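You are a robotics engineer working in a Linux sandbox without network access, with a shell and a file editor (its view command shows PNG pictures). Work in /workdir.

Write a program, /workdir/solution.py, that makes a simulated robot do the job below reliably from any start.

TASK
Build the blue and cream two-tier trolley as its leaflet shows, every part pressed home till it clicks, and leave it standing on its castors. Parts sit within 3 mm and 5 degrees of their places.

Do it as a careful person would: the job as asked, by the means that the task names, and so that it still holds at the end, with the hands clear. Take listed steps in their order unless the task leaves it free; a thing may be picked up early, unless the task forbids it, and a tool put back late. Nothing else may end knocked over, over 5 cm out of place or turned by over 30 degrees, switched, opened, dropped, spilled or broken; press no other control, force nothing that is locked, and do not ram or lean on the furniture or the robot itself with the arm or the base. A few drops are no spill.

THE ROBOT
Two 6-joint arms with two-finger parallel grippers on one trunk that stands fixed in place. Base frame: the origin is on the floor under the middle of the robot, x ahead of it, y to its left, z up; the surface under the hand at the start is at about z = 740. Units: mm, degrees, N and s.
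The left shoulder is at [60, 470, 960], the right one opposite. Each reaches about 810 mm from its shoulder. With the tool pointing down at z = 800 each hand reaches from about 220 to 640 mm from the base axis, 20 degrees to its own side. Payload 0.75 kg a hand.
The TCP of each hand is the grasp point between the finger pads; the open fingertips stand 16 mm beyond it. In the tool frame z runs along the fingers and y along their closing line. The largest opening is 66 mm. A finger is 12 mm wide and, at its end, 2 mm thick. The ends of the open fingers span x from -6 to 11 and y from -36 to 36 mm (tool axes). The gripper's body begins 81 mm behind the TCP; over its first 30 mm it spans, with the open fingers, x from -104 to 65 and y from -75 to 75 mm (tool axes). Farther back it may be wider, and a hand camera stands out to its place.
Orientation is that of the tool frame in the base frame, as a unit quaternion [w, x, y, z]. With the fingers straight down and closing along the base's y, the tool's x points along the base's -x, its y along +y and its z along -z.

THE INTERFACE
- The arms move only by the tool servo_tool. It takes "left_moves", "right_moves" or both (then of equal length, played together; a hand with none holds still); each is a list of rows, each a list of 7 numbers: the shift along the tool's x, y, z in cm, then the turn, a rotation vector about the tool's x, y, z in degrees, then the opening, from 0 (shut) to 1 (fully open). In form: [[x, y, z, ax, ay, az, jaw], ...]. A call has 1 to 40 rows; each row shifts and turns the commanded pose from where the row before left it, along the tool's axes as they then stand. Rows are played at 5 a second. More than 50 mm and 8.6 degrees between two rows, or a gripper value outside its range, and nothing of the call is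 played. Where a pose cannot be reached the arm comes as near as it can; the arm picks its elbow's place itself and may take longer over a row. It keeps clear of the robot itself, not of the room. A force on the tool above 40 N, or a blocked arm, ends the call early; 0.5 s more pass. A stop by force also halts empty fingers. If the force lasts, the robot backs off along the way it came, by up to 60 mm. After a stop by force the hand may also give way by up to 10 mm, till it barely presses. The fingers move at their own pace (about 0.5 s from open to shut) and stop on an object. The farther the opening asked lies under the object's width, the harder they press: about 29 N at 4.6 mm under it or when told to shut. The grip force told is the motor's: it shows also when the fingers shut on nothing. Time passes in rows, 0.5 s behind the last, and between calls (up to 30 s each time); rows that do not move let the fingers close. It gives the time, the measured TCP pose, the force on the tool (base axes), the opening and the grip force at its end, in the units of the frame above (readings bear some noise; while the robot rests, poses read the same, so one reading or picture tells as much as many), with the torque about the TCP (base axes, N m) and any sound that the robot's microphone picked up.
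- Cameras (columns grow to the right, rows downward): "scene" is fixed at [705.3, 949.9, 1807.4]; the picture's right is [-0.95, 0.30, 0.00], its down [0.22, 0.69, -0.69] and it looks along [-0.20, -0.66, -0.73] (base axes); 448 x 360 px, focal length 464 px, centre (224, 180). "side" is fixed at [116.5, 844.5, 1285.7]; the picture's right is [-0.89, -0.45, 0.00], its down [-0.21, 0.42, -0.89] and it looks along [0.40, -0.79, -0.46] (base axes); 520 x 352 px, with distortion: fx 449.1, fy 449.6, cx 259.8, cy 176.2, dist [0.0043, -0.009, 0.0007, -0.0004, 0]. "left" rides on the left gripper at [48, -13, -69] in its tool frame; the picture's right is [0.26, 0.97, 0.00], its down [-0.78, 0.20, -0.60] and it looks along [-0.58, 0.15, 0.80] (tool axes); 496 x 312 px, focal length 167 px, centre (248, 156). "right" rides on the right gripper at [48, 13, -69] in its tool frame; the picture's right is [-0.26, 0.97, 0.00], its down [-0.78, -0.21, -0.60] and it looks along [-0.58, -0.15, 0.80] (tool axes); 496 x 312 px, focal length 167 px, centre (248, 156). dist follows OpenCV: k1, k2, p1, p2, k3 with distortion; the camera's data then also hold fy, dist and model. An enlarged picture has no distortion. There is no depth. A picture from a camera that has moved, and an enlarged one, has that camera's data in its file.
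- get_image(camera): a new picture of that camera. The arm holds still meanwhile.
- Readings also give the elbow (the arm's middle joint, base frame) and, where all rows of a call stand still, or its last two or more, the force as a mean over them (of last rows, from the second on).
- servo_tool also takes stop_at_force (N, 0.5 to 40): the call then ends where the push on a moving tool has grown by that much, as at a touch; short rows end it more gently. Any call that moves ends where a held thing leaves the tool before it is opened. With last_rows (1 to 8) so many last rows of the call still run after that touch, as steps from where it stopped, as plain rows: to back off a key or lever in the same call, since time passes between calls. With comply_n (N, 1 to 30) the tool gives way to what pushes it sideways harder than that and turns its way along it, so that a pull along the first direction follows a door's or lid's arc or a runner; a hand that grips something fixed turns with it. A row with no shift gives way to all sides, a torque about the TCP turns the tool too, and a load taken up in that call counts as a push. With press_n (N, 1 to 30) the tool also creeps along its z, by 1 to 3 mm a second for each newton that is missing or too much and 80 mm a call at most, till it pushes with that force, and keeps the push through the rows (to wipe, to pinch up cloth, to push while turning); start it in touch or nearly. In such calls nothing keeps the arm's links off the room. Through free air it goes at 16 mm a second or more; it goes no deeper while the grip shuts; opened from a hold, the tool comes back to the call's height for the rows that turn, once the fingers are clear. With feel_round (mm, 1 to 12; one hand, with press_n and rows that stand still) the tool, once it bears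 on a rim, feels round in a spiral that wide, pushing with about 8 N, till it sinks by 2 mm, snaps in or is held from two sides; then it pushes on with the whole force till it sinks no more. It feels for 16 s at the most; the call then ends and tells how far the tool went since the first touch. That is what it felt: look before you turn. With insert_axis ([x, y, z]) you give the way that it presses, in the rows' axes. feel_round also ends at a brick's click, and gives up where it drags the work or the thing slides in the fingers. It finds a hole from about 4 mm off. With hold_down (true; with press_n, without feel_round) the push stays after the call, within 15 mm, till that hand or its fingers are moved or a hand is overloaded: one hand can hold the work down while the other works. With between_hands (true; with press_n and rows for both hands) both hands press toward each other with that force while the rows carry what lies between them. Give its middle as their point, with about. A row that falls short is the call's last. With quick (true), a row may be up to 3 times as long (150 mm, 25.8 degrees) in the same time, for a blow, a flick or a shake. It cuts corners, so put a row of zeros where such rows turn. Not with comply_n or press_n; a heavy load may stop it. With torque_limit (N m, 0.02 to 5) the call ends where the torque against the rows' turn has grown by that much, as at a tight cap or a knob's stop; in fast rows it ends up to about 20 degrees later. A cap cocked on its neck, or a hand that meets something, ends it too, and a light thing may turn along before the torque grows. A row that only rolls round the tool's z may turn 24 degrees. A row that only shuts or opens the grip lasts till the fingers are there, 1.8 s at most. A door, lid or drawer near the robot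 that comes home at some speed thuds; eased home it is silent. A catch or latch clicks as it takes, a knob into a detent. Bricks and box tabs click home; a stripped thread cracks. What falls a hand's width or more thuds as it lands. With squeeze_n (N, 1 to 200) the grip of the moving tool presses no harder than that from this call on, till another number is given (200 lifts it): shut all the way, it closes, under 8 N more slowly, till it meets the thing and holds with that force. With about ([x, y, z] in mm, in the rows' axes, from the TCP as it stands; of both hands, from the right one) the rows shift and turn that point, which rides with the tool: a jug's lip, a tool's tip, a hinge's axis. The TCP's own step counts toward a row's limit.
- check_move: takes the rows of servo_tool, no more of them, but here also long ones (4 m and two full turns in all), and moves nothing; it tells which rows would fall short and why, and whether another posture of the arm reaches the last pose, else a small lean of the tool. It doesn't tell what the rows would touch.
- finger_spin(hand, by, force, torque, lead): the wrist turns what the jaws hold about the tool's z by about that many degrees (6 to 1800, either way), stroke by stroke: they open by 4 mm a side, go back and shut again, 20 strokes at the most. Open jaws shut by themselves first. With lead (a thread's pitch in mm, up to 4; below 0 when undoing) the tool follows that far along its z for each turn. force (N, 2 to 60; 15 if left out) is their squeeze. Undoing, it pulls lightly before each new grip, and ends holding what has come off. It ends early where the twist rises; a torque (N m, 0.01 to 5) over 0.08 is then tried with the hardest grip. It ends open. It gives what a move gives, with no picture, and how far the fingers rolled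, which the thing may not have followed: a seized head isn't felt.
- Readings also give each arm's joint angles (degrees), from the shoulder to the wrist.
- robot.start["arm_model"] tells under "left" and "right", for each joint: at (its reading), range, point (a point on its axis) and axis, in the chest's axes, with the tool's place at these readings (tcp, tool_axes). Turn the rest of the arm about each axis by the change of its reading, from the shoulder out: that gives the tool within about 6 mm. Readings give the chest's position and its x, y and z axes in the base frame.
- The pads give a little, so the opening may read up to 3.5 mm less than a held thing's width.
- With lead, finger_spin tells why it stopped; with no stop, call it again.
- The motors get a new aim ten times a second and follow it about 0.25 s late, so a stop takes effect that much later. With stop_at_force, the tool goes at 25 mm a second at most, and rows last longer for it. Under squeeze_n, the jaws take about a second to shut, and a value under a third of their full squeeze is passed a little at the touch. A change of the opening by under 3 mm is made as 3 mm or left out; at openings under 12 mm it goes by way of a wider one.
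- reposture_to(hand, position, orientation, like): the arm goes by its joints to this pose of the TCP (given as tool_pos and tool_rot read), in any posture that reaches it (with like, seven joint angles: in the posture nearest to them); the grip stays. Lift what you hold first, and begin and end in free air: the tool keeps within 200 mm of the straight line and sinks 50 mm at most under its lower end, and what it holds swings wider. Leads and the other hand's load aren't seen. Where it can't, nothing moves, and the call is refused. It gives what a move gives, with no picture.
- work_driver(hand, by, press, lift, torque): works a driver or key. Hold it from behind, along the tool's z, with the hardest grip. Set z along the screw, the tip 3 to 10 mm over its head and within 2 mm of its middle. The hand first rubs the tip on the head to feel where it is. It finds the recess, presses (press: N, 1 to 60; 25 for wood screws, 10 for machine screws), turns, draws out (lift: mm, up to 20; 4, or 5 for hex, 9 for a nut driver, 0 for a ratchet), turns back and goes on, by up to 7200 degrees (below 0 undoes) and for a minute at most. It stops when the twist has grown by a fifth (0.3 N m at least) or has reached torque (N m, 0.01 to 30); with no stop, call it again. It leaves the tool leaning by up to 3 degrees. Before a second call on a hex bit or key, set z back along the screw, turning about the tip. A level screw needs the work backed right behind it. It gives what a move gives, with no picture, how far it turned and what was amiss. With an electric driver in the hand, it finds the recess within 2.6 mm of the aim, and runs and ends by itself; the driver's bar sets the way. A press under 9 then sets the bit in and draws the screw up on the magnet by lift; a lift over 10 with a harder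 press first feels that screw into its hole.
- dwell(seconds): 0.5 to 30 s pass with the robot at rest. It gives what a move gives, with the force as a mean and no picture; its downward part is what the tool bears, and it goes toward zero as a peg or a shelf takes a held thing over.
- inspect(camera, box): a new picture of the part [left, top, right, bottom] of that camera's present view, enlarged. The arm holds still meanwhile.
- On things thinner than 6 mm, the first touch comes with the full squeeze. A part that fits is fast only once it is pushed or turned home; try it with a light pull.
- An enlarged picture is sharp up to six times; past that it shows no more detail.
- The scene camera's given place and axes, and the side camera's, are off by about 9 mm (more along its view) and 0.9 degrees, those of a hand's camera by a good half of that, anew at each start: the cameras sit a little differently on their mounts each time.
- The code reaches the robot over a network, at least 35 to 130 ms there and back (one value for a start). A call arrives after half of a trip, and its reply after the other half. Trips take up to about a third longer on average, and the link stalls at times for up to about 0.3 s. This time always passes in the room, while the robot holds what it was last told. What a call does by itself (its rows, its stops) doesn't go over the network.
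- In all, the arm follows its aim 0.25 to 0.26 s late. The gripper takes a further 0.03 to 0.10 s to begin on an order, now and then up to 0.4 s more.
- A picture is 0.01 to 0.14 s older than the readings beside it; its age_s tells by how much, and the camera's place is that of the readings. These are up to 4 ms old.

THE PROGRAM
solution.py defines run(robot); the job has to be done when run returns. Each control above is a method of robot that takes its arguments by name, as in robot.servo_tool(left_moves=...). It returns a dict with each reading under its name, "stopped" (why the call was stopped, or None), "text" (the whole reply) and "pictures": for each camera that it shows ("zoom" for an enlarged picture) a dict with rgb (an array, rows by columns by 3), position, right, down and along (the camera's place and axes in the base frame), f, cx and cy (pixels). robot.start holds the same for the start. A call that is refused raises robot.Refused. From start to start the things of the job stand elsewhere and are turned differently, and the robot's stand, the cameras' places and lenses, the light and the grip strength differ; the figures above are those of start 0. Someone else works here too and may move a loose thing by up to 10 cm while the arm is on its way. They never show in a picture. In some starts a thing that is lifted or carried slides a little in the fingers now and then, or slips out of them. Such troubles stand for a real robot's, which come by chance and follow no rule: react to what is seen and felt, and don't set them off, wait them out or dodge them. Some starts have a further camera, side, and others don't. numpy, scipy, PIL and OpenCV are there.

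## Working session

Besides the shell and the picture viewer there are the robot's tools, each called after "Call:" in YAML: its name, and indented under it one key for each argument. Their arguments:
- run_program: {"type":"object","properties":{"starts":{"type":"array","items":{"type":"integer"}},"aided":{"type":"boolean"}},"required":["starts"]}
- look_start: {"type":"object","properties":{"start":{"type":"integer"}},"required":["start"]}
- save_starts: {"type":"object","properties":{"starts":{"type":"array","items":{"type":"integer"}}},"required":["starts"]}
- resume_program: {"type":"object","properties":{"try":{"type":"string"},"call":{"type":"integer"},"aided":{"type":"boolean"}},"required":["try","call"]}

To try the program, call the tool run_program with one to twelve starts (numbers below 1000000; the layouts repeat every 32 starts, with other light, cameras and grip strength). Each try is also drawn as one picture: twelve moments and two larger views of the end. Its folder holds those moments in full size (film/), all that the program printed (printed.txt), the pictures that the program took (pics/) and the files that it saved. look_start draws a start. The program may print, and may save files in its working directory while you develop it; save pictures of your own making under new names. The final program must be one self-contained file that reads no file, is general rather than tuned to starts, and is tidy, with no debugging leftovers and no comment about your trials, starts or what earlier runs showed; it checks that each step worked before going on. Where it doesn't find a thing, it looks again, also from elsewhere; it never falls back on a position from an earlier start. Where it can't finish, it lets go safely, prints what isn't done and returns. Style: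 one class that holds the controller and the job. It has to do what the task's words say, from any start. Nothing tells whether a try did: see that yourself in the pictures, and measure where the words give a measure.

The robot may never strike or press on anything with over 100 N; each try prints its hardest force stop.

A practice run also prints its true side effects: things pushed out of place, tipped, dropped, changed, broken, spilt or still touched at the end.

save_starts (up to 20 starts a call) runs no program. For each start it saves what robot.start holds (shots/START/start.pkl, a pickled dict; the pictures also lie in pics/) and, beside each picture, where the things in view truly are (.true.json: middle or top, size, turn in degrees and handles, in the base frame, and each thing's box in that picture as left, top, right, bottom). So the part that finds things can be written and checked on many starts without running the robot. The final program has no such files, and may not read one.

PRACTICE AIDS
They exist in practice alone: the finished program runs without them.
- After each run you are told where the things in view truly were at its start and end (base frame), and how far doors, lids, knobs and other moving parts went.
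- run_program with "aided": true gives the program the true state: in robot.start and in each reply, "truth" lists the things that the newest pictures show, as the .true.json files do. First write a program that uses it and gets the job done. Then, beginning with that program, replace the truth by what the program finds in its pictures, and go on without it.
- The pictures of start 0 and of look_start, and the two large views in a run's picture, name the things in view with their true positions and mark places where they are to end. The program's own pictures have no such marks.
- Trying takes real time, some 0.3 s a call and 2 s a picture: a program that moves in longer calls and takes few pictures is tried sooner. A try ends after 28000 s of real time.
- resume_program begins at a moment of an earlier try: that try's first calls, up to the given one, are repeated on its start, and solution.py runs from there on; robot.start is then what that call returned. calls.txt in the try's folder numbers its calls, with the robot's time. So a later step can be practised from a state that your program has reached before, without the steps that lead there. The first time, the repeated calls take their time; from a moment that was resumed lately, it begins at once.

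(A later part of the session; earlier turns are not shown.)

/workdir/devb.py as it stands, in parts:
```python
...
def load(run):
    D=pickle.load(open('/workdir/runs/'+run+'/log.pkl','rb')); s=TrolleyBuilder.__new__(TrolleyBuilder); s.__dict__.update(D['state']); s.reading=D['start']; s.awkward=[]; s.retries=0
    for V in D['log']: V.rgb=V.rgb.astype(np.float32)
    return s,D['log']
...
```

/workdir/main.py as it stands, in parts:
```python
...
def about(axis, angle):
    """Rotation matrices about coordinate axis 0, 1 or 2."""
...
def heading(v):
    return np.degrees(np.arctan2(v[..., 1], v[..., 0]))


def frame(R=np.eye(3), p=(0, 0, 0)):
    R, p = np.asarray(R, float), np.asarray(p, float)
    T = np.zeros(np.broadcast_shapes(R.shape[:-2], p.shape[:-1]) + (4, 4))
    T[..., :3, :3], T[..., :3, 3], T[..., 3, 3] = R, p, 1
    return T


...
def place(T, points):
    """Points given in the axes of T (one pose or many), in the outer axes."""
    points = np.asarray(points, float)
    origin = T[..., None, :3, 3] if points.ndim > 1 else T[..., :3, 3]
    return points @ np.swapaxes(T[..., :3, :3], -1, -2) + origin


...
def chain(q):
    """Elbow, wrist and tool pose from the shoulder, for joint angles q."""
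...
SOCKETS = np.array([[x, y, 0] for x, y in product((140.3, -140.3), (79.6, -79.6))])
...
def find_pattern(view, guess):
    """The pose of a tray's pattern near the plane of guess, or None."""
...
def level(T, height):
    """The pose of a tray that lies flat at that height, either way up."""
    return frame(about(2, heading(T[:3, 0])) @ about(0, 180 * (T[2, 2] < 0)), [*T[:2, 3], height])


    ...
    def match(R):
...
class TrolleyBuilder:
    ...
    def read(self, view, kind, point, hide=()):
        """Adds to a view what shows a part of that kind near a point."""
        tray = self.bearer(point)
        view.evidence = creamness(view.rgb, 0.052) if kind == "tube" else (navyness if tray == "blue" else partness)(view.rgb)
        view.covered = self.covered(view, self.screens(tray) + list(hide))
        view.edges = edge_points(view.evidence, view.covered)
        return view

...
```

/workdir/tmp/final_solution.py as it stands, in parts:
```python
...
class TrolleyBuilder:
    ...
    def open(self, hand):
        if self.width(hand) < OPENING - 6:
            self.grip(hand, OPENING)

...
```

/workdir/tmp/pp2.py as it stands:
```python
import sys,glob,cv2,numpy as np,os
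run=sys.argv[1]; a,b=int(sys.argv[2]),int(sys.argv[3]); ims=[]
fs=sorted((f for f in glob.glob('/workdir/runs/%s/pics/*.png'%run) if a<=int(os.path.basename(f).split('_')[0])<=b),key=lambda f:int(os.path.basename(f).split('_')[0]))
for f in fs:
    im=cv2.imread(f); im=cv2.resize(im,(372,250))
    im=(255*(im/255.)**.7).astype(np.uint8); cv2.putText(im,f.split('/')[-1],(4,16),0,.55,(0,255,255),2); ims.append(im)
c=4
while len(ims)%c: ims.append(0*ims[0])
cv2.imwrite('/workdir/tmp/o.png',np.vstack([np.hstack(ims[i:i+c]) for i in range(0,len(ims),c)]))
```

View /workdir/tmp/o.png

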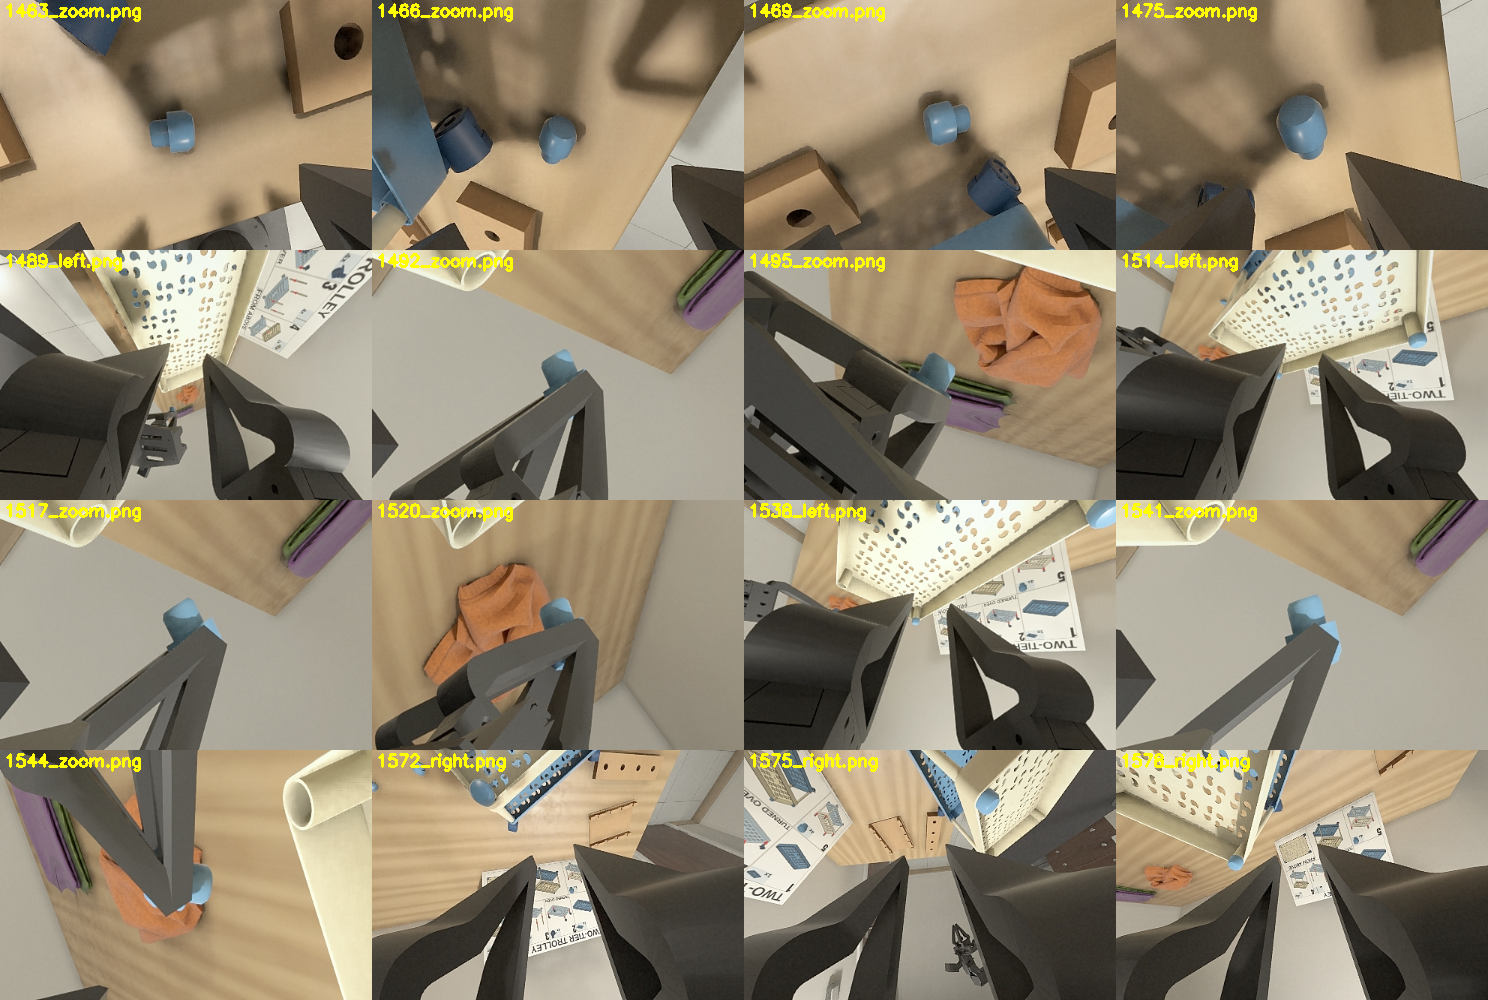

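```bash
cd /workdir; python3 tmp/pp2.py 073_start181 1355 1440; grep -n "def locate_tray" -B32 -A30 src/60_survey.py | cut -c1-190; grep -n -E "^(LIGHT_HOOK|HOOKS|PUSHES|ENTERED|SEAT|HOLDS|GENTLE|TRAY_LANDING)" -A4 src/*.py | cut -c1-200
```

```text
347-        self.expect(self.find_cream_tray(views) or self.find_cream_tray(self.scan(1)), "the cream tray is not to be seen")
348-        self.find_table(views)
349-        self.list_tubes(self.find_tubes(views))
350-        self.find_blocks(views)
351-        self.find_blue_things(views)
352-        self.site = self.choose_site()
353-
354-    def take_stock(self):
355-        """Looks where the trolley and the loose parts now are."""
356-        self.find_trolley()
357-        self.park(*HANDS)
358-        if not self.stacked:
359-            self.refind_cream_tray()
360-            self.park(*HANDS)
361-        views = self.scan(1)
362-        self.find_blue_things(views)
363-        self.list_tubes(self.find_tubes(views))
364-
365-    def nearer(self, point):
366-        """The hand whose shoulder is nearer to a point."""
367-        return min(HANDS, key=lambda hand: norm(point - self.arms[hand].shoulder))
368-
369-    def sight_tray(self, name, guess, hand):
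370-        """Yields poses of a tray near the guess, as a hand sees its pattern from up to three sides."""
371-        floor, seen = shift(Z * FLOOR * (guess[2, 2] > 0)), []
372-        while len(seen) < 3 and (view := self.look(hand, guess[:3, 3], 230, ignore=[name, *self.parts], avoid=seen)):
373-            seen.append(view)
374-            found = find_pattern(view, guess @ floor)
375-            if found and len(found.points) > 35 and found.lead > 1:
376-                self.note("tray", name, len(found.points), found.T[:3, 3], found.T[:3, 2], heading(found.T[:3, 0]))
377-                yield found.T @ inv(floor)
378-
379:    def locate_tray(self, name, guess, hand):
380-        """Measures a tray that lies level at about the guess. True if its pattern was seen so."""
381-        for T in self.sight_tray(name, guess, hand):
382-            if np.abs(place(T, SOCKETS)[:, 2] - guess[2, 3]).max() < 8:
383-                self.set_tray(name, level(T, guess[2, 3]))
384-                return True
385-        return False
386-
387-    def find_trolley(self):
388-        """Measures the trolley's top tray. If need be it looks around, and tries a bare tray either way up."""
389-        name = self.top()
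390-        guesses = [self.trays[name]]
391-        if len(self.fitted["castor"]) == 4 and not self.fitted["tube"]:
392-            guesses = [level(T, TABLE + (CASTOR_HEIGHT if T[2, 2] > 0 else TRAY[2]))
393-                       for T in guesses[0] @ turn(0, np.array([0, 180]))]
394-        for aside, guess in product(([0, 0, 0], [0, -90, 0], [0, 90, 0], [-90, 0, 0]), guesses):
395-            hand = self.nearer(guess[:3, 3] + aside)
396-            self.park(OTHER[hand])
397-            if self.locate_tray(name, shift(aside) @ guess, hand):
398-                return
399-        raise RuntimeError("the trolley is not to be seen standing")
400-
401-    # ------------------------------------------------------------ parts from close by
402-
403-    def read(self, view, kind, point, hide=()):
404-        """Adds to a view what shows a part of that kind near a point."""
405-        tray = self.bearer(point)
406-        view.evidence = creamness(view.rgb, 0.052) if kind == "tube" else (navyness if tray == "blue" else partness)(view.rgb)
407-        view.covered = self.covered(view, self.screens(tray) + list(hide))
408-        view.edges = edge_points(view.evidence, view.covered)
409-        return view
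src/30_parts.py:325:HOLDS = {  # the opening for each hold, and the widths that it may read
src/30_parts.py-326-    "wheel": (36, 17, 38), "disc": (44, 17, 40), "stem": (24, 9, 16), "hood": (50, 27.4, 32.6),
src/30_parts.py-327-    "fitted castor": (50, 19.5, 25), "cap": (27, 14.5, 19.5), "lump": (33, 9, 28), "tube": (26, 5.5, 14),
src/30_parts.py-328-    "wall": (24, 0.7, 5)}
src/30_parts.py:329:GENTLE = {"disc": 9, "lump": 9}  # the squeeze for holds from which a part might shoot out
src/30_parts.py-330-KINDS = {"wheel": "castor", "disc": "castor", "stem": "castor", "hood": "castor", "cap": "cap", "lump": "cap", "tube": "tube"}
src/30_parts.py-331-LOADS = {  # spheres (x, y, z, radius) that cover what a hand carries
src/30_parts.py-332-    "wheel": [[0, 0, 0, 39]], "disc": [[-9, 0, 12, 29]], "castor": [[5, 0, 28, 28]],
src/30_parts.py-333-    "cap": [[0, 0, 12, 14]], "lump": [[0, 0, 9, 15]],
--
src/30_parts.py:338:SEAT = {"castor": 15, "cap": 9, "tube": 16}
src/30_parts.py:339:ENTERED = {"castor": 6.5, "cap": 4.5, "tube": 4.5}  # the depth that shows a peg to be in its socket
src/30_parts.py-340-FIRM_HOOK = np.array([  # a peg's way into a socket: ahead, up, its lean, and the force
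src/30_parts.py-341-    [-4, 9, 16, 0], [-4, 4, 16, 0], [-4, 1, 16, 1], [-4, -0.5, 16, 3], [-1, -1, 16, 4], [2, -1.5, 16, 4],
src/30_parts.py-342-    [5, -2, 16, 4], [7, -2, 16, 4], [7, -2.5, 12, 4], [6, -3, 8, 4], [5, -4, 4, 4], [4, -5, 0, 4], [3, -7, 0, 4]])
src/30_parts.py:343:LIGHT_HOOK = np.array([  # the same for a trolley that rolls away
src/30_parts.py-344-    [-3, 10, 24, 0], [-3, 6, 24, 0], [-3, 3, 24, 0], [-3, 0.5, 24, 0], [-2, -1, 24, 0], [0, -1.5, 24, 0],
src/30_parts.py-345-    [2, -2, 24, 0], [3, -2, 24, 0], [3, -3, 19, 0], [3, -4, 14, 0], [2.5, -5, 9, 0], [2, -6, 4, 0], [1.5, -8, 0, 0]])
src/30_parts.py-346-CAP_HOOK = np.array([
src/30_parts.py-347-    [-3, 10, 22, 0], [-3, 6, 22, 0], [-3, 3, 22, 0], [-3, 0.5, 22, 1], [-2, -1, 22, 2], [0, -1.5, 22, 2.5], [2, -2, 22, 2.5],
--
src/30_parts.py:349:TRAY_LANDING = np.array([[1.5, -6.5, 3, 0], [1, -7, 2, 0], [0.5, -7.5, 1, 0], [0, -8, 0, 0], [0, -11, 0, 0]])
src/30_parts.py-350-TUBE_TOP = TRAY[2] - SEAT["tube"] + TUBE_LENGTH  # above the blue tray's underside
src/30_parts.py-351-STOREY = TUBE_TOP - 15
src/30_parts.py-352-FITTED = {  # the tray that takes each kind of part, and the height and size of a box round the fitted part
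src/30_parts.py-353-    "castor": ("blue", -18, [44, 44, 35]), "tube": ("blue", 105, [16, 16, 182]), "cap": ("cream", 40, [18, 18, 13])}
src/30_parts.py:354:HOOKS = {"castor": FIRM_HOOK, "tube": LIGHT_HOOK, "cap": CAP_HOOK}
src/30_parts.py:355:PUSHES = {"castor": (9, 16, 22, 27), "tube": (9, 14, 18, 22), "cap": (9, 13, 17), "tray": (9, 14, 18, 22)}
src/30_parts.py-356-YAWS = np.arange(0, 360, 15)
src/30_parts.py-357-
src/30_parts.py-358-
src/30_parts.py-359-def upright(across, origin):
```

View /workdir/tmp/o.png

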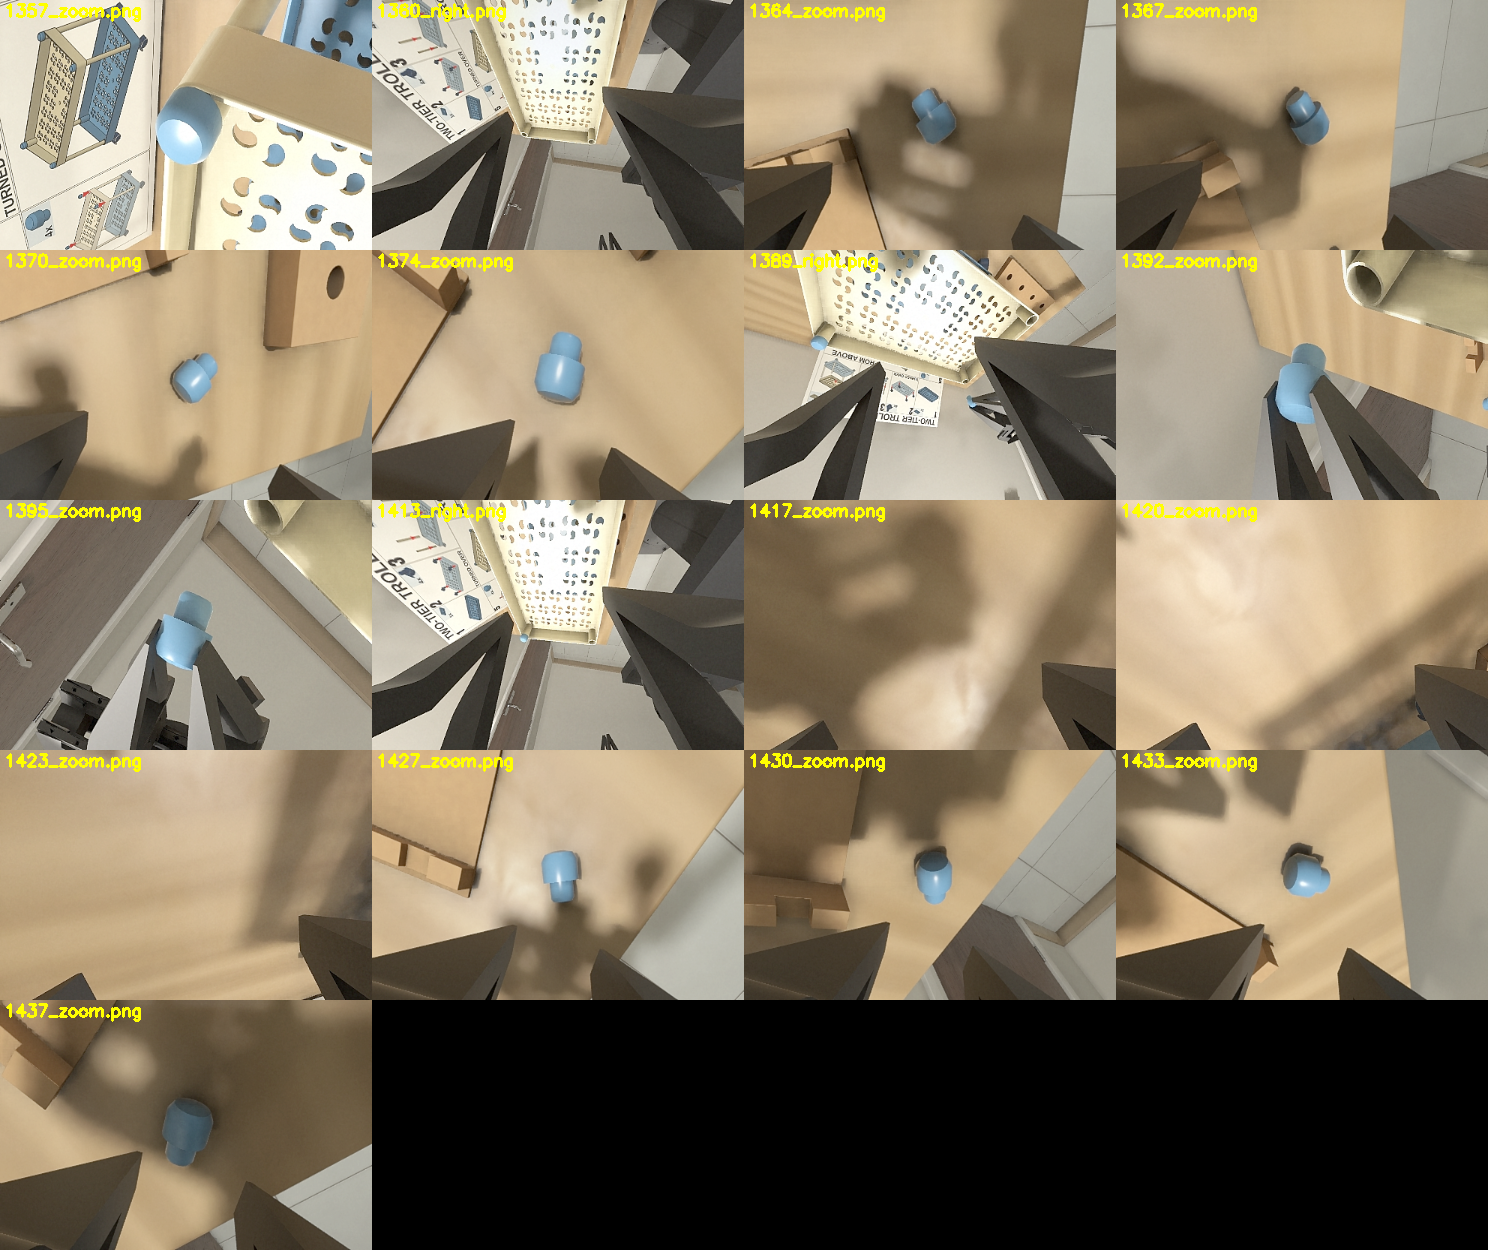

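```bash
cd /workdir; grep -n "def picture" -A22 src/50_control.py | cut -c1-170; grep -n "def find_pattern" -A26 src/20_pattern.py | cut -c1-170; grep -n "def swing" -B2 -A62 src/50_control.py | cut -c1-170
```

```text
299:    def picture(self, hand, target=None, size=None):
300-        """A picture from a hand; with a target, enlarged to take in size mm around it."""
301-        self.call("dwell", seconds=0.5)
302-        q = self.joints(hand)
303-        T = self.forward(hand, q) @ self.arms[hand].eye
304-        if target is None:
305-            reply = self.robot.get_image(camera=hand)
306-        else:
307-            p = place(inv(T), target)
308-            half = IMAGE_SIZE / 2 * np.clip(size * self.focal / p[2] / IMAGE_SIZE[1], 1 / 6, 1)
309-            middle = np.clip(IMAGE_SIZE / 2 + self.focal * p[:2] / p[2], half, IMAGE_SIZE - half)
310-            reply = self.robot.inspect(camera=hand, box=[int(v) for v in (*middle - half, *middle + half)])
311-        shot = reply["pictures"][hand if target is None else "zoom"]
312-        return Record(rgb=shot["rgb"] * self.arms[hand].gain, f=shot["f"], centre=np.array([shot["cx"], shot["cy"]]),
313-                      T=T, q=q, hand=hand, fingers=[(self.pose(each), self.width(each)) for each in HANDS])
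314-
315-    def covered(self, view, names=()):
316-        """The pixels that show a finger or one of the named solids."""
317-        mask = np.zeros(view.rgb.shape[:2], np.uint8)
318-        for (tool, opening), side, sections in product(view.fingers, (1, -1), zip(FINGER, FINGER[1:])):
319-            ends = [[x, side * (opening / 2 + y), z] for z, *span, thick in sections for x, y in product(span, (-1, thick))]
320-            shade(mask, view, place(tool, ends), 27)
321-        for name in set(names) & set(self.solids):
97:def find_pattern(view, guess):
98-    """The pose of a tray's pattern near the plane of guess, or None."""
99-    spots = petal_spots(view, guess)
100-    if len(spots) < 20:
101-        return None
102-    pixels, tree = project(view, place(guess, flat(spots))), cKDTree(spots)
103-    regular = np.abs(tree.query(spots, 3)[0][:, 1:] - 13).max(1) < 2.5
104-    crowd = regular * np.array([len(near) for near in tree.query_ball_point(spots, 36)])
105-    used, cells, pose = np.zeros(len(spots), bool), None, None
106-    for seed in np.argsort(-crowd)[:10]:
107-        start = None if used[seed] or used.mean() > 0.7 else seed_lattice(spots, tree, seed)
108-        if start is None:
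109-            continue
110-        T = refine_plane(view, guess @ start[0], LATTICE[start[2]], pixels[start[1]])
111-        for radius, tolerance in ((60, 3), (90, 3), (140, 2.5), (400, 2.5), (400, 1.3)):
112-            miss, index = LATTICE_TREE.query(onto(view, T, pixels))
113-            good = (miss < tolerance) & (norm(spots - spots[seed]) < radius)
114-            if good.sum() < 8:
115-                break
116-            T = refine_plane(view, T, LATTICE[index[good]], pixels[good])
117-        if good.sum() > max(used.sum(), 19):
118-            used, cells, pose = good, index[good], T
119-    if pose is None:
120-        return None
121-    (i, j), expected = CELLS[cells, :2].T, place(inv(pose), guess[:3, 3])[:2]
122-    ranking = sorted(((punched(i - a, j - b).sum() - norm(PITCH * [a, b] - expected) / 25, a, b)
123-                      for a, b in product(range(-5, 6), range(-4, 5))), reverse=True)
164-        return np.array([-15.0 * SIDE[hand], -25, 105, 0, 85, 0])
165-
166:    def swing(self, hand, q):
167-        """Goes straight through joint space, and so learns again what the arm is commanded to."""
168-        arm = self.arms[hand]
169-        sense = np.tanh((q - self.joints(hand)) / 0.3)
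170-        command = command_for(q, sense)
171-        T = chain(command)[2]
172-        done = self.call("reposture_to", hand=hand, position=(T[:3, 3] + arm.shoulder).tolist(),
173-                         orientation=np.roll(Rotation.from_matrix(T[:3, :3]).as_quat(), 1).tolist(),
174-                         like=np.insert(command * JOINT_SIGN[hand], 2, 0).tolist())
175-        arm.command, arm.sense = command if done else None, sense
176-        return done
177-
178-    def travel(self, hand, goal):
179-        """Takes the hand through free air to a posture. False if there is no way or something stopped it."""
180-        pending = self.route(hand, self.joints(hand), goal)
181-        if not pending:
182-            legs = [self.route(hand, self.joints(hand), self.home(hand)), self.route(hand, self.home(hand), goal)]
183-            pending = all(legs) and legs[0] + legs[1]
184-        for _ in range(40 if pending else 0):
185-            try:
186-                if not self.swing(hand, pending[0]):
187-                    break
188-                pending.pop(0)
189-                if not pending:
190-                    return True
191-            except self.robot.Refused:
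192-                start = self.joints(hand)
193-                share = min((0.5, 0.35, 0.65), key=lambda s: abs(start[4] + s * (pending[0] - start)[4]) < 12)
194-                pending.insert(0, start + share * (pending[0] - start))
195-        return False
196-
197-    def park(self, *hands):
198-        """Takes the hands out of the way; if one is hemmed in, it goes after the other."""
199-        for hand in hands * 2:
200-            if np.abs(self.joints(hand) - self.home(hand)).max() > 5:
201-                self.travel(hand, self.home(hand))
202-        self.expect(all(np.abs(self.joints(hand) - self.home(hand)).max() < 10 for hand in hands), "an arm is hemmed in")
203-
204-    def play(self, commands, **options):
205-        """Plays equally long lists of joint commands, each from the arm's present one. False if stopped."""
206-        q = np.array([[self.arms[hand].command, *commands[hand]] for hand in commands])
207-        needed = np.r_[True, (np.abs(np.diff(q, axis=1))[..., :3] > 0.1).any((0, 2))] | (np.arange(q.shape[1]) % 2 == 0)
208-        needed[-1] = True
209-        aims = chain(q[:, needed])[2]
210-        steps = inv(aims[:, :-1]) @ aims[:, 1:]
211-        turns = norm(rotvec(steps[..., :3, :3].reshape(-1, 3, 3))).reshape(steps.shape[:2])
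212-        parts = np.maximum(turns / 5, norm(steps[..., :3, 3]) / 25).max(0).astype(int) + 1
213-        rows = {}
214-        for hand, moves in zip(commands, steps):
215-            pieces = [np.r_[[np.eye(4)], between(np.eye(4), move, n)] for move, n in zip(moves, parts)]
216-            moves = np.concatenate([inv(p[:-1]) @ p[1:] for p in pieces] + [[np.eye(4)] * 2])
217-            rows[hand] = np.c_[moves[:, :3, 3] / 10, rotvec(moves[:, :3, :3]),
218-                               np.full(len(moves), self.arms[hand].opening / OPENING)].tolist()
219-        done = all(self.call("servo_tool", **{h + "_moves": rows[h][first:first + 40] for h in rows}, **options)
220-                   for first in range(0, parts.sum() + 2, 40))
221-        for hand in commands:
222-            self.arms[hand].command = commands[hand][-1] if done else None
223-        return done
224-
225-    def follow(self, paths, forces=None, point=None, **options):
226-        """Takes one or both hands through equally long lists of poses. False if the call was stopped.
227-
228-        With forces, a point of the tool exerts one of them at each pose. Wherever a joint turns round,
```

```bash
cd /workdir; sed -n 340,420p src/30_parts.py | cut -c1-170; grep -h -A12 "insert cap" runs/069*/notes.txt runs/072*/notes.txt | grep -E "hooked|push" | cut -c1-150 | head -40
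```

```text
FIRM_HOOK = np.array([  # a peg's way into a socket: ahead, up, its lean, and the force
    [-4, 9, 16, 0], [-4, 4, 16, 0], [-4, 1, 16, 1], [-4, -0.5, 16, 3], [-1, -1, 16, 4], [2, -1.5, 16, 4],
    [5, -2, 16, 4], [7, -2, 16, 4], [7, -2.5, 12, 4], [6, -3, 8, 4], [5, -4, 4, 4], [4, -5, 0, 4], [3, -7, 0, 4]])
LIGHT_HOOK = np.array([  # the same for a trolley that rolls away
    [-3, 10, 24, 0], [-3, 6, 24, 0], [-3, 3, 24, 0], [-3, 0.5, 24, 0], [-2, -1, 24, 0], [0, -1.5, 24, 0],
    [2, -2, 24, 0], [3, -2, 24, 0], [3, -3, 19, 0], [3, -4, 14, 0], [2.5, -5, 9, 0], [2, -6, 4, 0], [1.5, -8, 0, 0]])
CAP_HOOK = np.array([
    [-3, 10, 22, 0], [-3, 6, 22, 0], [-3, 3, 22, 0], [-3, 0.5, 22, 1], [-2, -1, 22, 2], [0, -1.5, 22, 2.5], [2, -2, 22, 2.5],
    [3, -2, 22, 2.5], [3, -3, 17, 2.5], [3, -4, 12, 2.5], [3, -5, 8, 2.5], [3, -6, 4, 2.5], [3, -8, 0, 2.5]])
TRAY_LANDING = np.array([[1.5, -6.5, 3, 0], [1, -7, 2, 0], [0.5, -7.5, 1, 0], [0, -8, 0, 0], [0, -11, 0, 0]])
TUBE_TOP = TRAY[2] - SEAT["tube"] + TUBE_LENGTH  # above the blue tray's underside
STOREY = TUBE_TOP - 15
FITTED = {  # the tray that takes each kind of part, and the height and size of a box round the fitted part
    "castor": ("blue", -18, [44, 44, 35]), "tube": ("blue", 105, [16, 16, 182]), "cap": ("cream", 40, [18, 18, 13])}
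HOOKS = {"castor": FIRM_HOOK, "tube": LIGHT_HOOK, "cap": CAP_HOOK}
PUSHES = {"castor": (9, 16, 22, 27), "tube": (9, 14, 18, 22), "cap": (9, 13, 17), "tray": (9, 14, 18, 22)}
YAWS = np.arange(0, 360, 15)


def upright(across, origin):
    """The frame with z up whose y lies along a level direction."""
    return frame(about(2, heading(across) - 90), origin)


def fingers(pitch, flip, tips):
    """The tool pitched about y, with the middle of its fingertips at a point."""
    return frame(about(1, pitch) @ pointing(flip, 0), tips) @ shift(-PAD)


def slope(T):
    return np.degrees(np.arcsin(np.clip(T[2, 2], -1, 1)))


def tube_grips(along, pitch, flip, depth):
    """Tool poses, in a tube's axes, that come from its x side and lean toward its upper end."""
    return shift(np.multiply.outer(along, Z)) @ turn(1, 90) @ fingers(-pitch, flip, -np.multiply.outer(depth, Z))


def grasps(hold, T, ground):
    """Tool poses that take a part from the ground by a hold, their costs, and the part's pose in the tool.

    A castor that is held by its wheel swings freely; its pose is then that of its axle, with z along the tool.
    A part that is taken anyhow, as a lump or disc, has the pose of the ground under it.
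    """
    if hold == "wheel":
        pitch, flip, yaw, roll, depth = grid(range(-50, 51, 10), (0, 180), (0, -12, 12, -24, 24),
                                             (0, -8, 8, -16, 16), (10, 2, -5))
        grip = fingers(0, flip, -np.outer(depth, Z))
        poses = upright(T[:3, 1], place(T, AXLE)) @ turn(2, yaw) @ turn(0, roll) @ turn(1, pitch) @ grip
        return poses, np.abs(yaw) + 1.5 * np.abs(roll) + pitch ** 2 / 80 + 3 * (10 - depth), inv(grip)
    if hold == "tube":
        end, along, pitch, flip, roll = grid((0, 1), (50, 57, 64, 75), (0, 10, 20, 30), (0, 180), (0, -15, 15))
        lying = (upright(np.cross(Z, T[:3, 2]), T[:3, 3]) @ turn(1, 90 - slope(T)) @ turn(2, 180)
                 @ np.array([np.eye(4), END_FOR_END])[end.astype(int)])
        height = lying[:, 2, 3] + along * lying[:, 2, 2] - ground
        depth = np.minimum(height - 1.5 - pitch / 10 - np.abs(roll) / 5, 9)
        grips = tube_grips(along, pitch, flip, depth)
        poses = lying @ turn(2, roll) @ grips
        return poses, along / 2 + np.abs(roll) - pitch + 12 * (9 - depth), inv(grips)
    if hold in ("lump", "disc"):
        centre, yaws = (MIDDLE["cap"], range(-90, 90, 10)) if hold == "lump" else (AXLE, range(-45, 46, 15))
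        yaw, pitch, flip, roll = grid(yaws, range(-55, 56, 5), (0, 180), (0, -10, 10, -20, 20))
        lying, height = upright(np.cross(Z, T[:3, :3] @ centre), place(T, centre)), place(T, centre)[2] - ground
        depth = min(height - 2, 10) - np.abs(pitch) / 12 - np.abs(roll) * HOLDS[hold][0] / 125
        poses = lying @ turn(2, yaw) @ turn(0, roll) @ fingers(pitch, flip, -np.outer(depth, Z))
        cost = (60 + 30 * np.abs(np.sin(np.radians(2 * yaw))) + np.abs(yaw) / 6 + np.abs(pitch) / 3 + 2 * np.abs(roll)
                + (hold == "disc") * (40 + roll ** 2 / 5))
        return poses, np.where(depth > 0, cost, np.inf), inv(poses) @ lying @ shift(-Z * height)
    pitch, flip, yaw, roll = grid(range(-45, 51, 5), (0, 180), (0, -6, 6), (0, -6, 6))
    lean, tilt = np.radians(pitch + slope(T)), np.radians(pitch)
    if hold == "stem":
        along = 13.5 - 6.5 / np.cos(lean) - 4.8 * np.maximum(np.tan(lean), 0)
        cost = np.where(np.abs(pitch + slope(T) + 5) < 21, (pitch + slope(T)) ** 2 / 20, np.inf)
    else:
        along, cost = 10.7 + 6 * np.abs(np.cos(lean)) + 6 * max(T[2, 2], 0), 0 * pitch
    points = place(T, np.outer(along, Z))
    depth = np.minimum(points[:, 2] - ground - 1.2 - 6 * np.abs(np.sin(tilt)) - np.abs(roll) / 4, 6)
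    sideways = -depth * np.tan(tilt) * (hold == "stem")
    grip = fingers(pitch, flip, np.c_[sideways, 0 * depth, -depth])
    poses = upright(np.cross(Z, T[:3, 2]), points) @ turn(2, yaw) @ turn(0, roll) @ grip
    cost = cost + 2 * np.abs(yaw) + 2 * np.abs(roll) + np.where(depth < 1.5, np.inf, 0)
[1080 t1526 v190] hooked [ -2.14  -4.74 -10.47] 16.3
[1082 t1528 v190] push 9 [0, 0] [-0.8  -2.03 -3.21] [[2.5, 0.7, 13.1]]
[1129 t1593 v198] hooked [-1.72  4.06 -8.53] 16.6
[1131 t1595 v198] push 9 [0, 0] [-0.08  1.29 -1.55] [[4.4, -2.4, 13.4]]
[1172 t1650 v206] hooked [-0.97 -4.75 -8.72] 16.6
[1174 t1652 v206] push 9 [0, 0] [-0.89 -2.34 -1.12] [[1.6, 0.9, 16.9]]
[1220 t1718 v214] hooked [-3.9   2.04 -8.69] 16.6
[1222 t1720 v214] push 9 [0, 0] [-1.46  0.98 -1.5 ] [[1.7, -1.7, 13.4]]
[1046 t1441 v184] hooked [-2.27 -2.9  -8.14] 16.5
[1048 t1444 v184] push 9 [0, 0] [-1.1  -0.81 -0.59] [[4.2, 2.6, 14.0]]
[1093 t1504 v192] hooked [-1.42  4.08 -8.55] 16.5
[1095 t1506 v192] push 9 [0, 0] [-1.53  1.56 -1.2 ] [[3.1, -1.3, 13.1]]
[1141 t1568 v200] hooked [-3.95 -2.03 -8.2 ] 16.5
[1143 t1570 v200] push 9 [0, 0] [-2.14  1.71 -0.88] [[2.8, 3.8, 15.9]]
[1187 t1629 v208] hooked [-1.01  5.05 -8.41] 16.5
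[1189 t1631 v208] push 9 [0, 0] [-0.76  1.42 -0.78] [[-3.9, 0.2, 15.1]]
[1229 t1727 v217] hooked [ 0.06 -3.16 -8.3 ] 16.5
[1231 t1729 v217] push 9 [0, 0] [-0.9  -0.53 -1.07] [[-2.8, 0.1, 12.9]]
[1280 t1794 v225] hooked [-1.26  4.48 -9.09] 16.5
[1282 t1796 v225] push 9 [0, 0] [-2.02  0.99 -2.24] [[5.0, -2.6, 11.7]]
[1328 t1860 v233] hooked [ 0.51 -4.22 -7.83] 16.5
[1330 t1862 v233] push 9 [0, 0] [-2.32 -1.52 -0.59] [[-1.1, 1.7, 15.2]]
[1381 t1930 v241] hooked [ 0.6   4.35 -7.61] 16.5
[1383 t1932 v241] push 9 [0, 0] [-0.8   2.3  -0.02] [[-2.4, -0.1, 13.9]]
[1066 t1581 v181] hooked [-2.12 -3.56 -8.81] 16.4
[1068 t1584 v181] push 9 [0, 0] [-0.91 -0.91 -1.76] [[7.4, 3.6, 13.5]]
[1115 t1650 v189] hooked [-2.88  0.94 -7.8 ] 16.4
[1117 t1652 v189] push 9 [0, 0] [-0.86  0.62 -0.43] [[0.9, -0.5, 14.7]]
[1160 t1715 v197] hooked [-0.63 -5.28 -8.02] 16.4
[1162 t1717 v197] push 9 [0, 0] [ 0.34 -2.38 -0.46] [[1.0, 2.2, 13.2]]
[1209 t1780 v205] hooked [ 0.27  5.07 -8.89] 16.6
[1211 t1783 v205] push 9 [0, 0] [-0.55  1.72 -1.66] [[-0.5, -0.5, 15.3]]
[1097 t1607 v185] hooked [-1.07 -5.65 -8.27] 16.6
[1099 t1609 v185] push 9 [0, 0] [-1.85 -1.39 -1.34] [[-2.2, -0.1, 11.8]]
[1143 t1670 v193] hooked [-0.85  3.66 -8.76] 16.6
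[1145 t1673 v193] push 9 [0, 0] [-1.66  1.26 -1.47] [[2.9, -2.5, 12.3]]
[1189 t1738 v201] hooked [-3.13 -0.99 -7.  ] 16.6
[1191 t1740 v201] push 9 [0, 0] [-1.34 -0.86 -0.61] [[-1.6, -1.8, 11.7]]
[1240 t1808 v209] hooked [-1.89  4.77 -8.51] 16.6
[1242 t1810 v209] push 9 [0, 0] [-0.91  2.77 -1.31] [[-5.3, -0.6, 14.1]]
```

```bash
cd /workdir; cat > tmp/off.py <<'E'
import json,sys,glob
from main import *
np.set_printoptions(precision=1,suppress=True,linewidth=190)
def view(run,n):
    f=glob.glob('/workdir/runs/%s/pics/%03d_*.png'%(run,n))[0]; j=json.load(open(f[:-3]+'json'))
    R=np.c_[j['right'],j['down'],j['along']]; U,_,Vt=np.linalg.svd(R)
    return Record(rgb=cv2.imread(f)[...,::-1].astype(np.float32),f=j['f'],centre=np.array([j['cx'],j['cy']]),T=frame(U@Vt,np.array(j['position'])))
if __name__=='__main__':
    g=frame(about(2,90),np.array([490.,-90,960]))
    for n in map(int,sys.argv[2].split(',')):
        V=view(sys.argv[1],n); f=find_pattern(V,g)
        if f: g=level(f.T,960); print(n,len(f.points),f.T[:3,3],f.T[:3,2]*57,round(heading(f.T[:3,0]),1),'corner2',place(f.T,SOCKETS[2]))
        else: print(n,None)
E
./py tmp/off.py 073_start181 1360,1389,1413,1489,1514,1538
python3 - <<'E'
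import cv2,numpy as np,glob
ims=[]
for n in (1492,1495,1517,1520,1541,1544):
    im=cv2.imread(glob.glob('/workdir/runs/073_start181/pics/%d_*.png'%n)[0]); h,w=im.shape[:2]; print(h,w)
    b=im.astype(int); m=(b[...,0]-b[...,2]>45); ys,xs=np.nonzero(m); cy,cx=int(np.median(ys)),int(np.median(xs)); r=int(h*.27)
    im=cv2.copyMakeBorder(im,r,r,r,r,cv2.BORDER_CONSTANT)[cy:cy+2*r,cx:cx+2*r]
    im=cv2.resize(im,(480,480),interpolation=cv2.INTER_CUBIC)[::-1,::-1].copy(); im=(255*(im/255.)**.7).astype(np.uint8); cv2.putText(im,str(n),(4,20),0,.7,(0,255,255),2); ims.append(im)
cv2.imwrite('/workdir/tmp/o.png',np.vstack([np.hstack(ims[0::2]),np.hstack(ims[1::2])]))
E
```

```text
1360 110 [506.  -91.3 966.8] [-1.4  2.2 56.9] 91.1 corner2 [ 429.  -233.1  970.4]
1389 122 [501.5 -90.7 966.2] [-1.2  2.2 56.9] 91.1 corner2 [ 424.6 -232.4  970. ]
1413 110 [506.6 -87.4 967. ] [-1.4  2.2 56.9] 92.0 corner2 [ 432.  -230.4  970.6]
1489 101 [496.3 -80.3 961. ] [ 2.3  1.7 56.9] 89.5 corner2 [ 415.5 -219.7  968.5]
1514 124 [493.7 -83.4 960.2] [ 2.3  1.8 56.9] 88.1 corner2 [ 409.5 -220.8  967.9]
1538 95 [451.  -67.3 961.4] [ 2.6  1.8 56.9] 102.4 corner2 [ 403.6 -221.3  968.5]
312 496
312 496
312 496
312 496
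312 496
312 496
```

View /workdir/tmp/o.png

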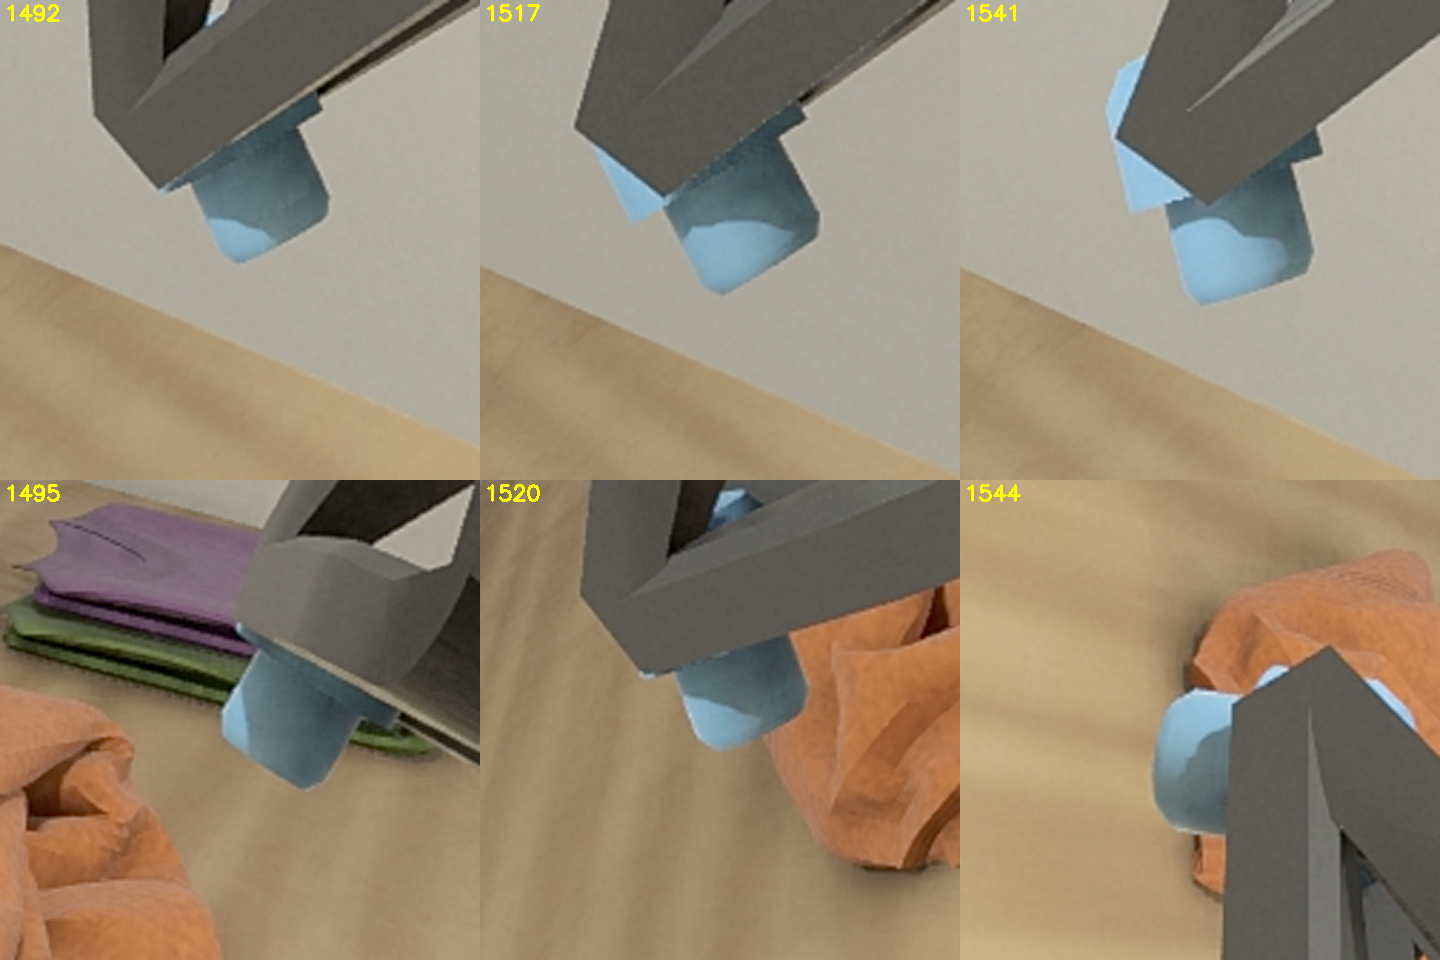

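```bash
cd /workdir; cat > tmp/caps.py <<'E'
import re,glob,pickle,sys,os
from main import *
np.set_printoptions(precision=1,suppress=True,linewidth=190)
rows=[]
for f in sorted(glob.glob('runs/0[67]*/notes.txt')):
    if int(f[5:8])<61: continue
    L=open(f).read().split('\n'); cur=None
    for l in L:
        m=re.match(r'\[(\d+) t\d+ v\d+\] (.*)',l)
        if not m: continue
        n,t=int(m[1]),m[2]
        if t.startswith('insert '):
            cur=None
            if t.startswith('insert cap'):
                w=t.split(); q=np.array([float(x) for x in re.findall(r'\[([^\]]*)\]',t)[-1].split()])
                cur=dict(run=f[5:-10],n=n,corner=int(w[2]),idx=int(w[3]),q=q,push=[],hook=None,click=False,watch=None); rows.append(cur)
        elif cur is not None:
            if t.startswith('hooked'): cur['hook']=t
            elif t.startswith('watch'): cur['watch']=t
            elif t.startswith('push'): cur['push'].append(t)
            elif 'snap' in t or 'click' in t and 'TEXT' in t: cur['click']=True
            elif t.startswith(('MARK','TROUBLE')): cur['end']=t; cur=None
pickle.dump(rows,open('tmp/caps.pkl','wb'))
from collections import Counter
print(len(rows),Counter((r['hook'] is not None,len(r['push']),r['click']) for r in rows))
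for r in rows:
    r['down']=np.degrees(np.arcsin(-chain(r['q'])[2][2,2]))
print(np.histogram([r['down'] for r in rows if r['hook']],[0,10,15,20,25,30,40,50,90]))
for r in rows:
    if r['hook'] and (len(r['push'])>1 or not r['click']): print(r['run'],r['n'],r['corner'],r['idx'],round(r['down']),r['click'],r['hook'],'|',r['watch'][6:],'\n     ',[p[5:].replace('[0, 0] ','') for p in r['push']])
E
./py tmp/caps.py | cut -c1-260
```

```text
250 Counter({(True, 1, True): 233, (True, 3, False): 7, (True, 2, True): 6, (False, 0, False): 3, (True, 0, False): 1})
(array([12, 20, 15, 32, 25, 80, 50, 12]), array([ 0, 10, 15, 20, 25, 30, 40, 50, 90]))
062_start31 1388 2 3 5 True hooked [-1.98 -3.51 -7.65] 16.5 | cap 2 0.59 [ 2.15  0.3  -1.47] [-0.  -9.6  0. ] 
      ['9 [-0.88 -0.03  0.37] [[0.2, -0.7, 13.6]]', '13 [-1.3  -0.18 -1.09] [[-0.5, -0.6, 14.9]]']
062_start53 1549 2 8 43 True hooked [-0.13 -4.58 -8.08] 16.5 | cap 2 0.65 [0.1  0.3  0.51] [ 0.   2.7 -0. ] 
      ['9 [-1.82 -2.61 -1.14] [[-2.1, -0.3, 12.3]]', '13 [-0.6  -4.2  -1.61] [[-2.7, -0.4, 18.2]]']
065_start117 1182 2 6 17 False hooked [-1.84 -2.98 -8.71] 16.6 | cap 2 0.61 [ 0.42 -0.9   0.47] [-0.   3.3 -0. ] 
      ['9 [-2.42 -0.73 -0.9 ] [[0.1, 1.1, 16.2]]', '13 [-2.82 -1.32 -1.1 ] [[-3.3, 1.4, 21.9]]', '17 [-2.82 -1.6  -1.28] [[-3.4, 0.0, 30.5]]']
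066_start129 1063 3 6 27 False hooked [-2.55 -3.18 -9.18] 16.3 | cap 2 0.65 [-0.  0.  1.] [ 0. -3.  0.] 
      ['9 [-0.45 -1.93 -1.11] [[-6.3, -0.3, 11.1]]', '13 [-0.22 -3.24 -1.4 ] [[-3.3, 0.2, 15.7]]', '17 [ 0.03 -3.97 -1.41] [[-2.8, -0.3, 23.3]]']
066_start129 1086 3 6 30 False hooked [ 0.67 -4.89 -7.81] 16.3 | cap 2 0.66 [-1.1 -0.5 -0.9] [-0.   0.6 -0. ] 
      ['9 [-1.44 -1.63  0.07] [[-4.8, -0.8, 12.7]]', '13 [-0.93 -3.    0.04] [[-2.0, 0.9, 18.1]]', '17 [-0.32 -3.81  0.07] [[-6.1, -0.9, 23.5]]']
066_start129 1109 3 7 29 False hooked [ 0.29 -6.2  -8.48] 16.3 | cap 2 0.58 [0.71 0.5  0.58] [-0.  -0.3  0. ] 
      ['9 [-1.28 -2.92 -0.77] [[-4.8, -1.7, 11.3]]', '13 [-0.99 -3.67 -0.88] [[-6.9, -0.7, 16.8]]', '17 [-0.31 -3.46 -0.88] [[-7.2, -1.6, 24.2]]']
066_start129 1357 2 21 32 True hooked [-5.21  0.22 -8.17] 16.3 | cap 2 0.66 [ 2.23  0.   -2.3 ] [-0.   1.2 -0. ] 
      ['9 [-1.95 -0.51 -0.8 ] [[0.7, -1.5, 15.8]]', '13 [-3.45  0.93 -1.41] [[-0.4, -3.5, 19.1]]']
067_start137 1241 0 23 9 True hooked [-1.94  3.47 -8.47] 16.5 | cap 2 0.67 [-1.85  0.2  -1.58] [-0.  -6.3  0. ] 
      ['9 [ 0.41  2.31 -0.41] [[0.9, 2.4, 13.4]]', '13 [-0.37  2.01 -0.95] [[1.5, -1.4, 18.2]]']
067_start142 3243 2 21 35 False hooked [-1.    1.03  0.87] 16.4 | cap 2 0.51 [ 7.63  0.9  -2.24] [ 0.  -4.5  0. ] 
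      []
068_start145 1233 3 5 43 True hooked [-2.51 -3.83 -9.79] 16.5 | cap 2 0.64 [1.02 0.2  1.8 ] [-0.  -4.8  0. ] 
      ['9 [-0.03 -1.36 -2.28] [[4.3, 2.8, 11.9]]', '13 [-1.42 -3.26 -2.83] [[-0.2, 0.1, 13.3]]']
068_start148 1144 1 18 10 False hooked [-3.62  1.78 -7.68] 16.5 | cap 2 0.68 [ 1.42  0.2  -0.47] [ 0.  -5.1  0. ] 
      ['9 [-0.93  0.45  1.19] [[-1.3, 0.4, 15.1]]', '13 [-1.4   0.77  0.97] [[5.2, -1.5, 20.9]]', '17 [-0.73  1.19  0.89] [[-7.0, 1.0, 26.4]]']
068_start148 1170 1 18 5 False hooked [-2.43  1.55 -7.19] 16.2 | cap 2 0.64 [0.2  0.5  0.01] [ 0.  -0.9 -0. ] 
      ['9 [-3.1   0.51  1.5 ] [[6.4, -1.4, 15.7]]', '13 [-3.92  1.56  1.06] [[-1.7, -1.1, 20.3]]', '17 [-2.58  2.    1.06] [[-9.0, 1.2, 26.1]]']
068_start148 1195 1 18 4 False hooked [-2.56  2.64 -9.66] 16.2 | cap 2 0.68 [-2.2 -0.2 -1.4] [-0.   1.2 -0. ] 
      ['9 [-2.34  1.06 -0.76] [[7.0, -2.2, 14.6]]', '13 [-1.67  1.98 -0.96] [[2.7, -0.6, 19.0]]', '17 [-1.54  1.72 -1.02] [[-4.0, 0.7, 26.5]]']
072_start172 1074 3 6 39 True hooked [-1.36 -3.24 -8.71] 16.4 | cap 2 0.58 [0.6  0.2  0.97] [-0.  -3.3  0. ] 
      ['9 [-0.52 -1.19 -1.46] [[1.0, 1.0, 13.6]]', '13 [-0.68 -3.62 -2.36] [[4.5, 2.3, 17.9]]']
```

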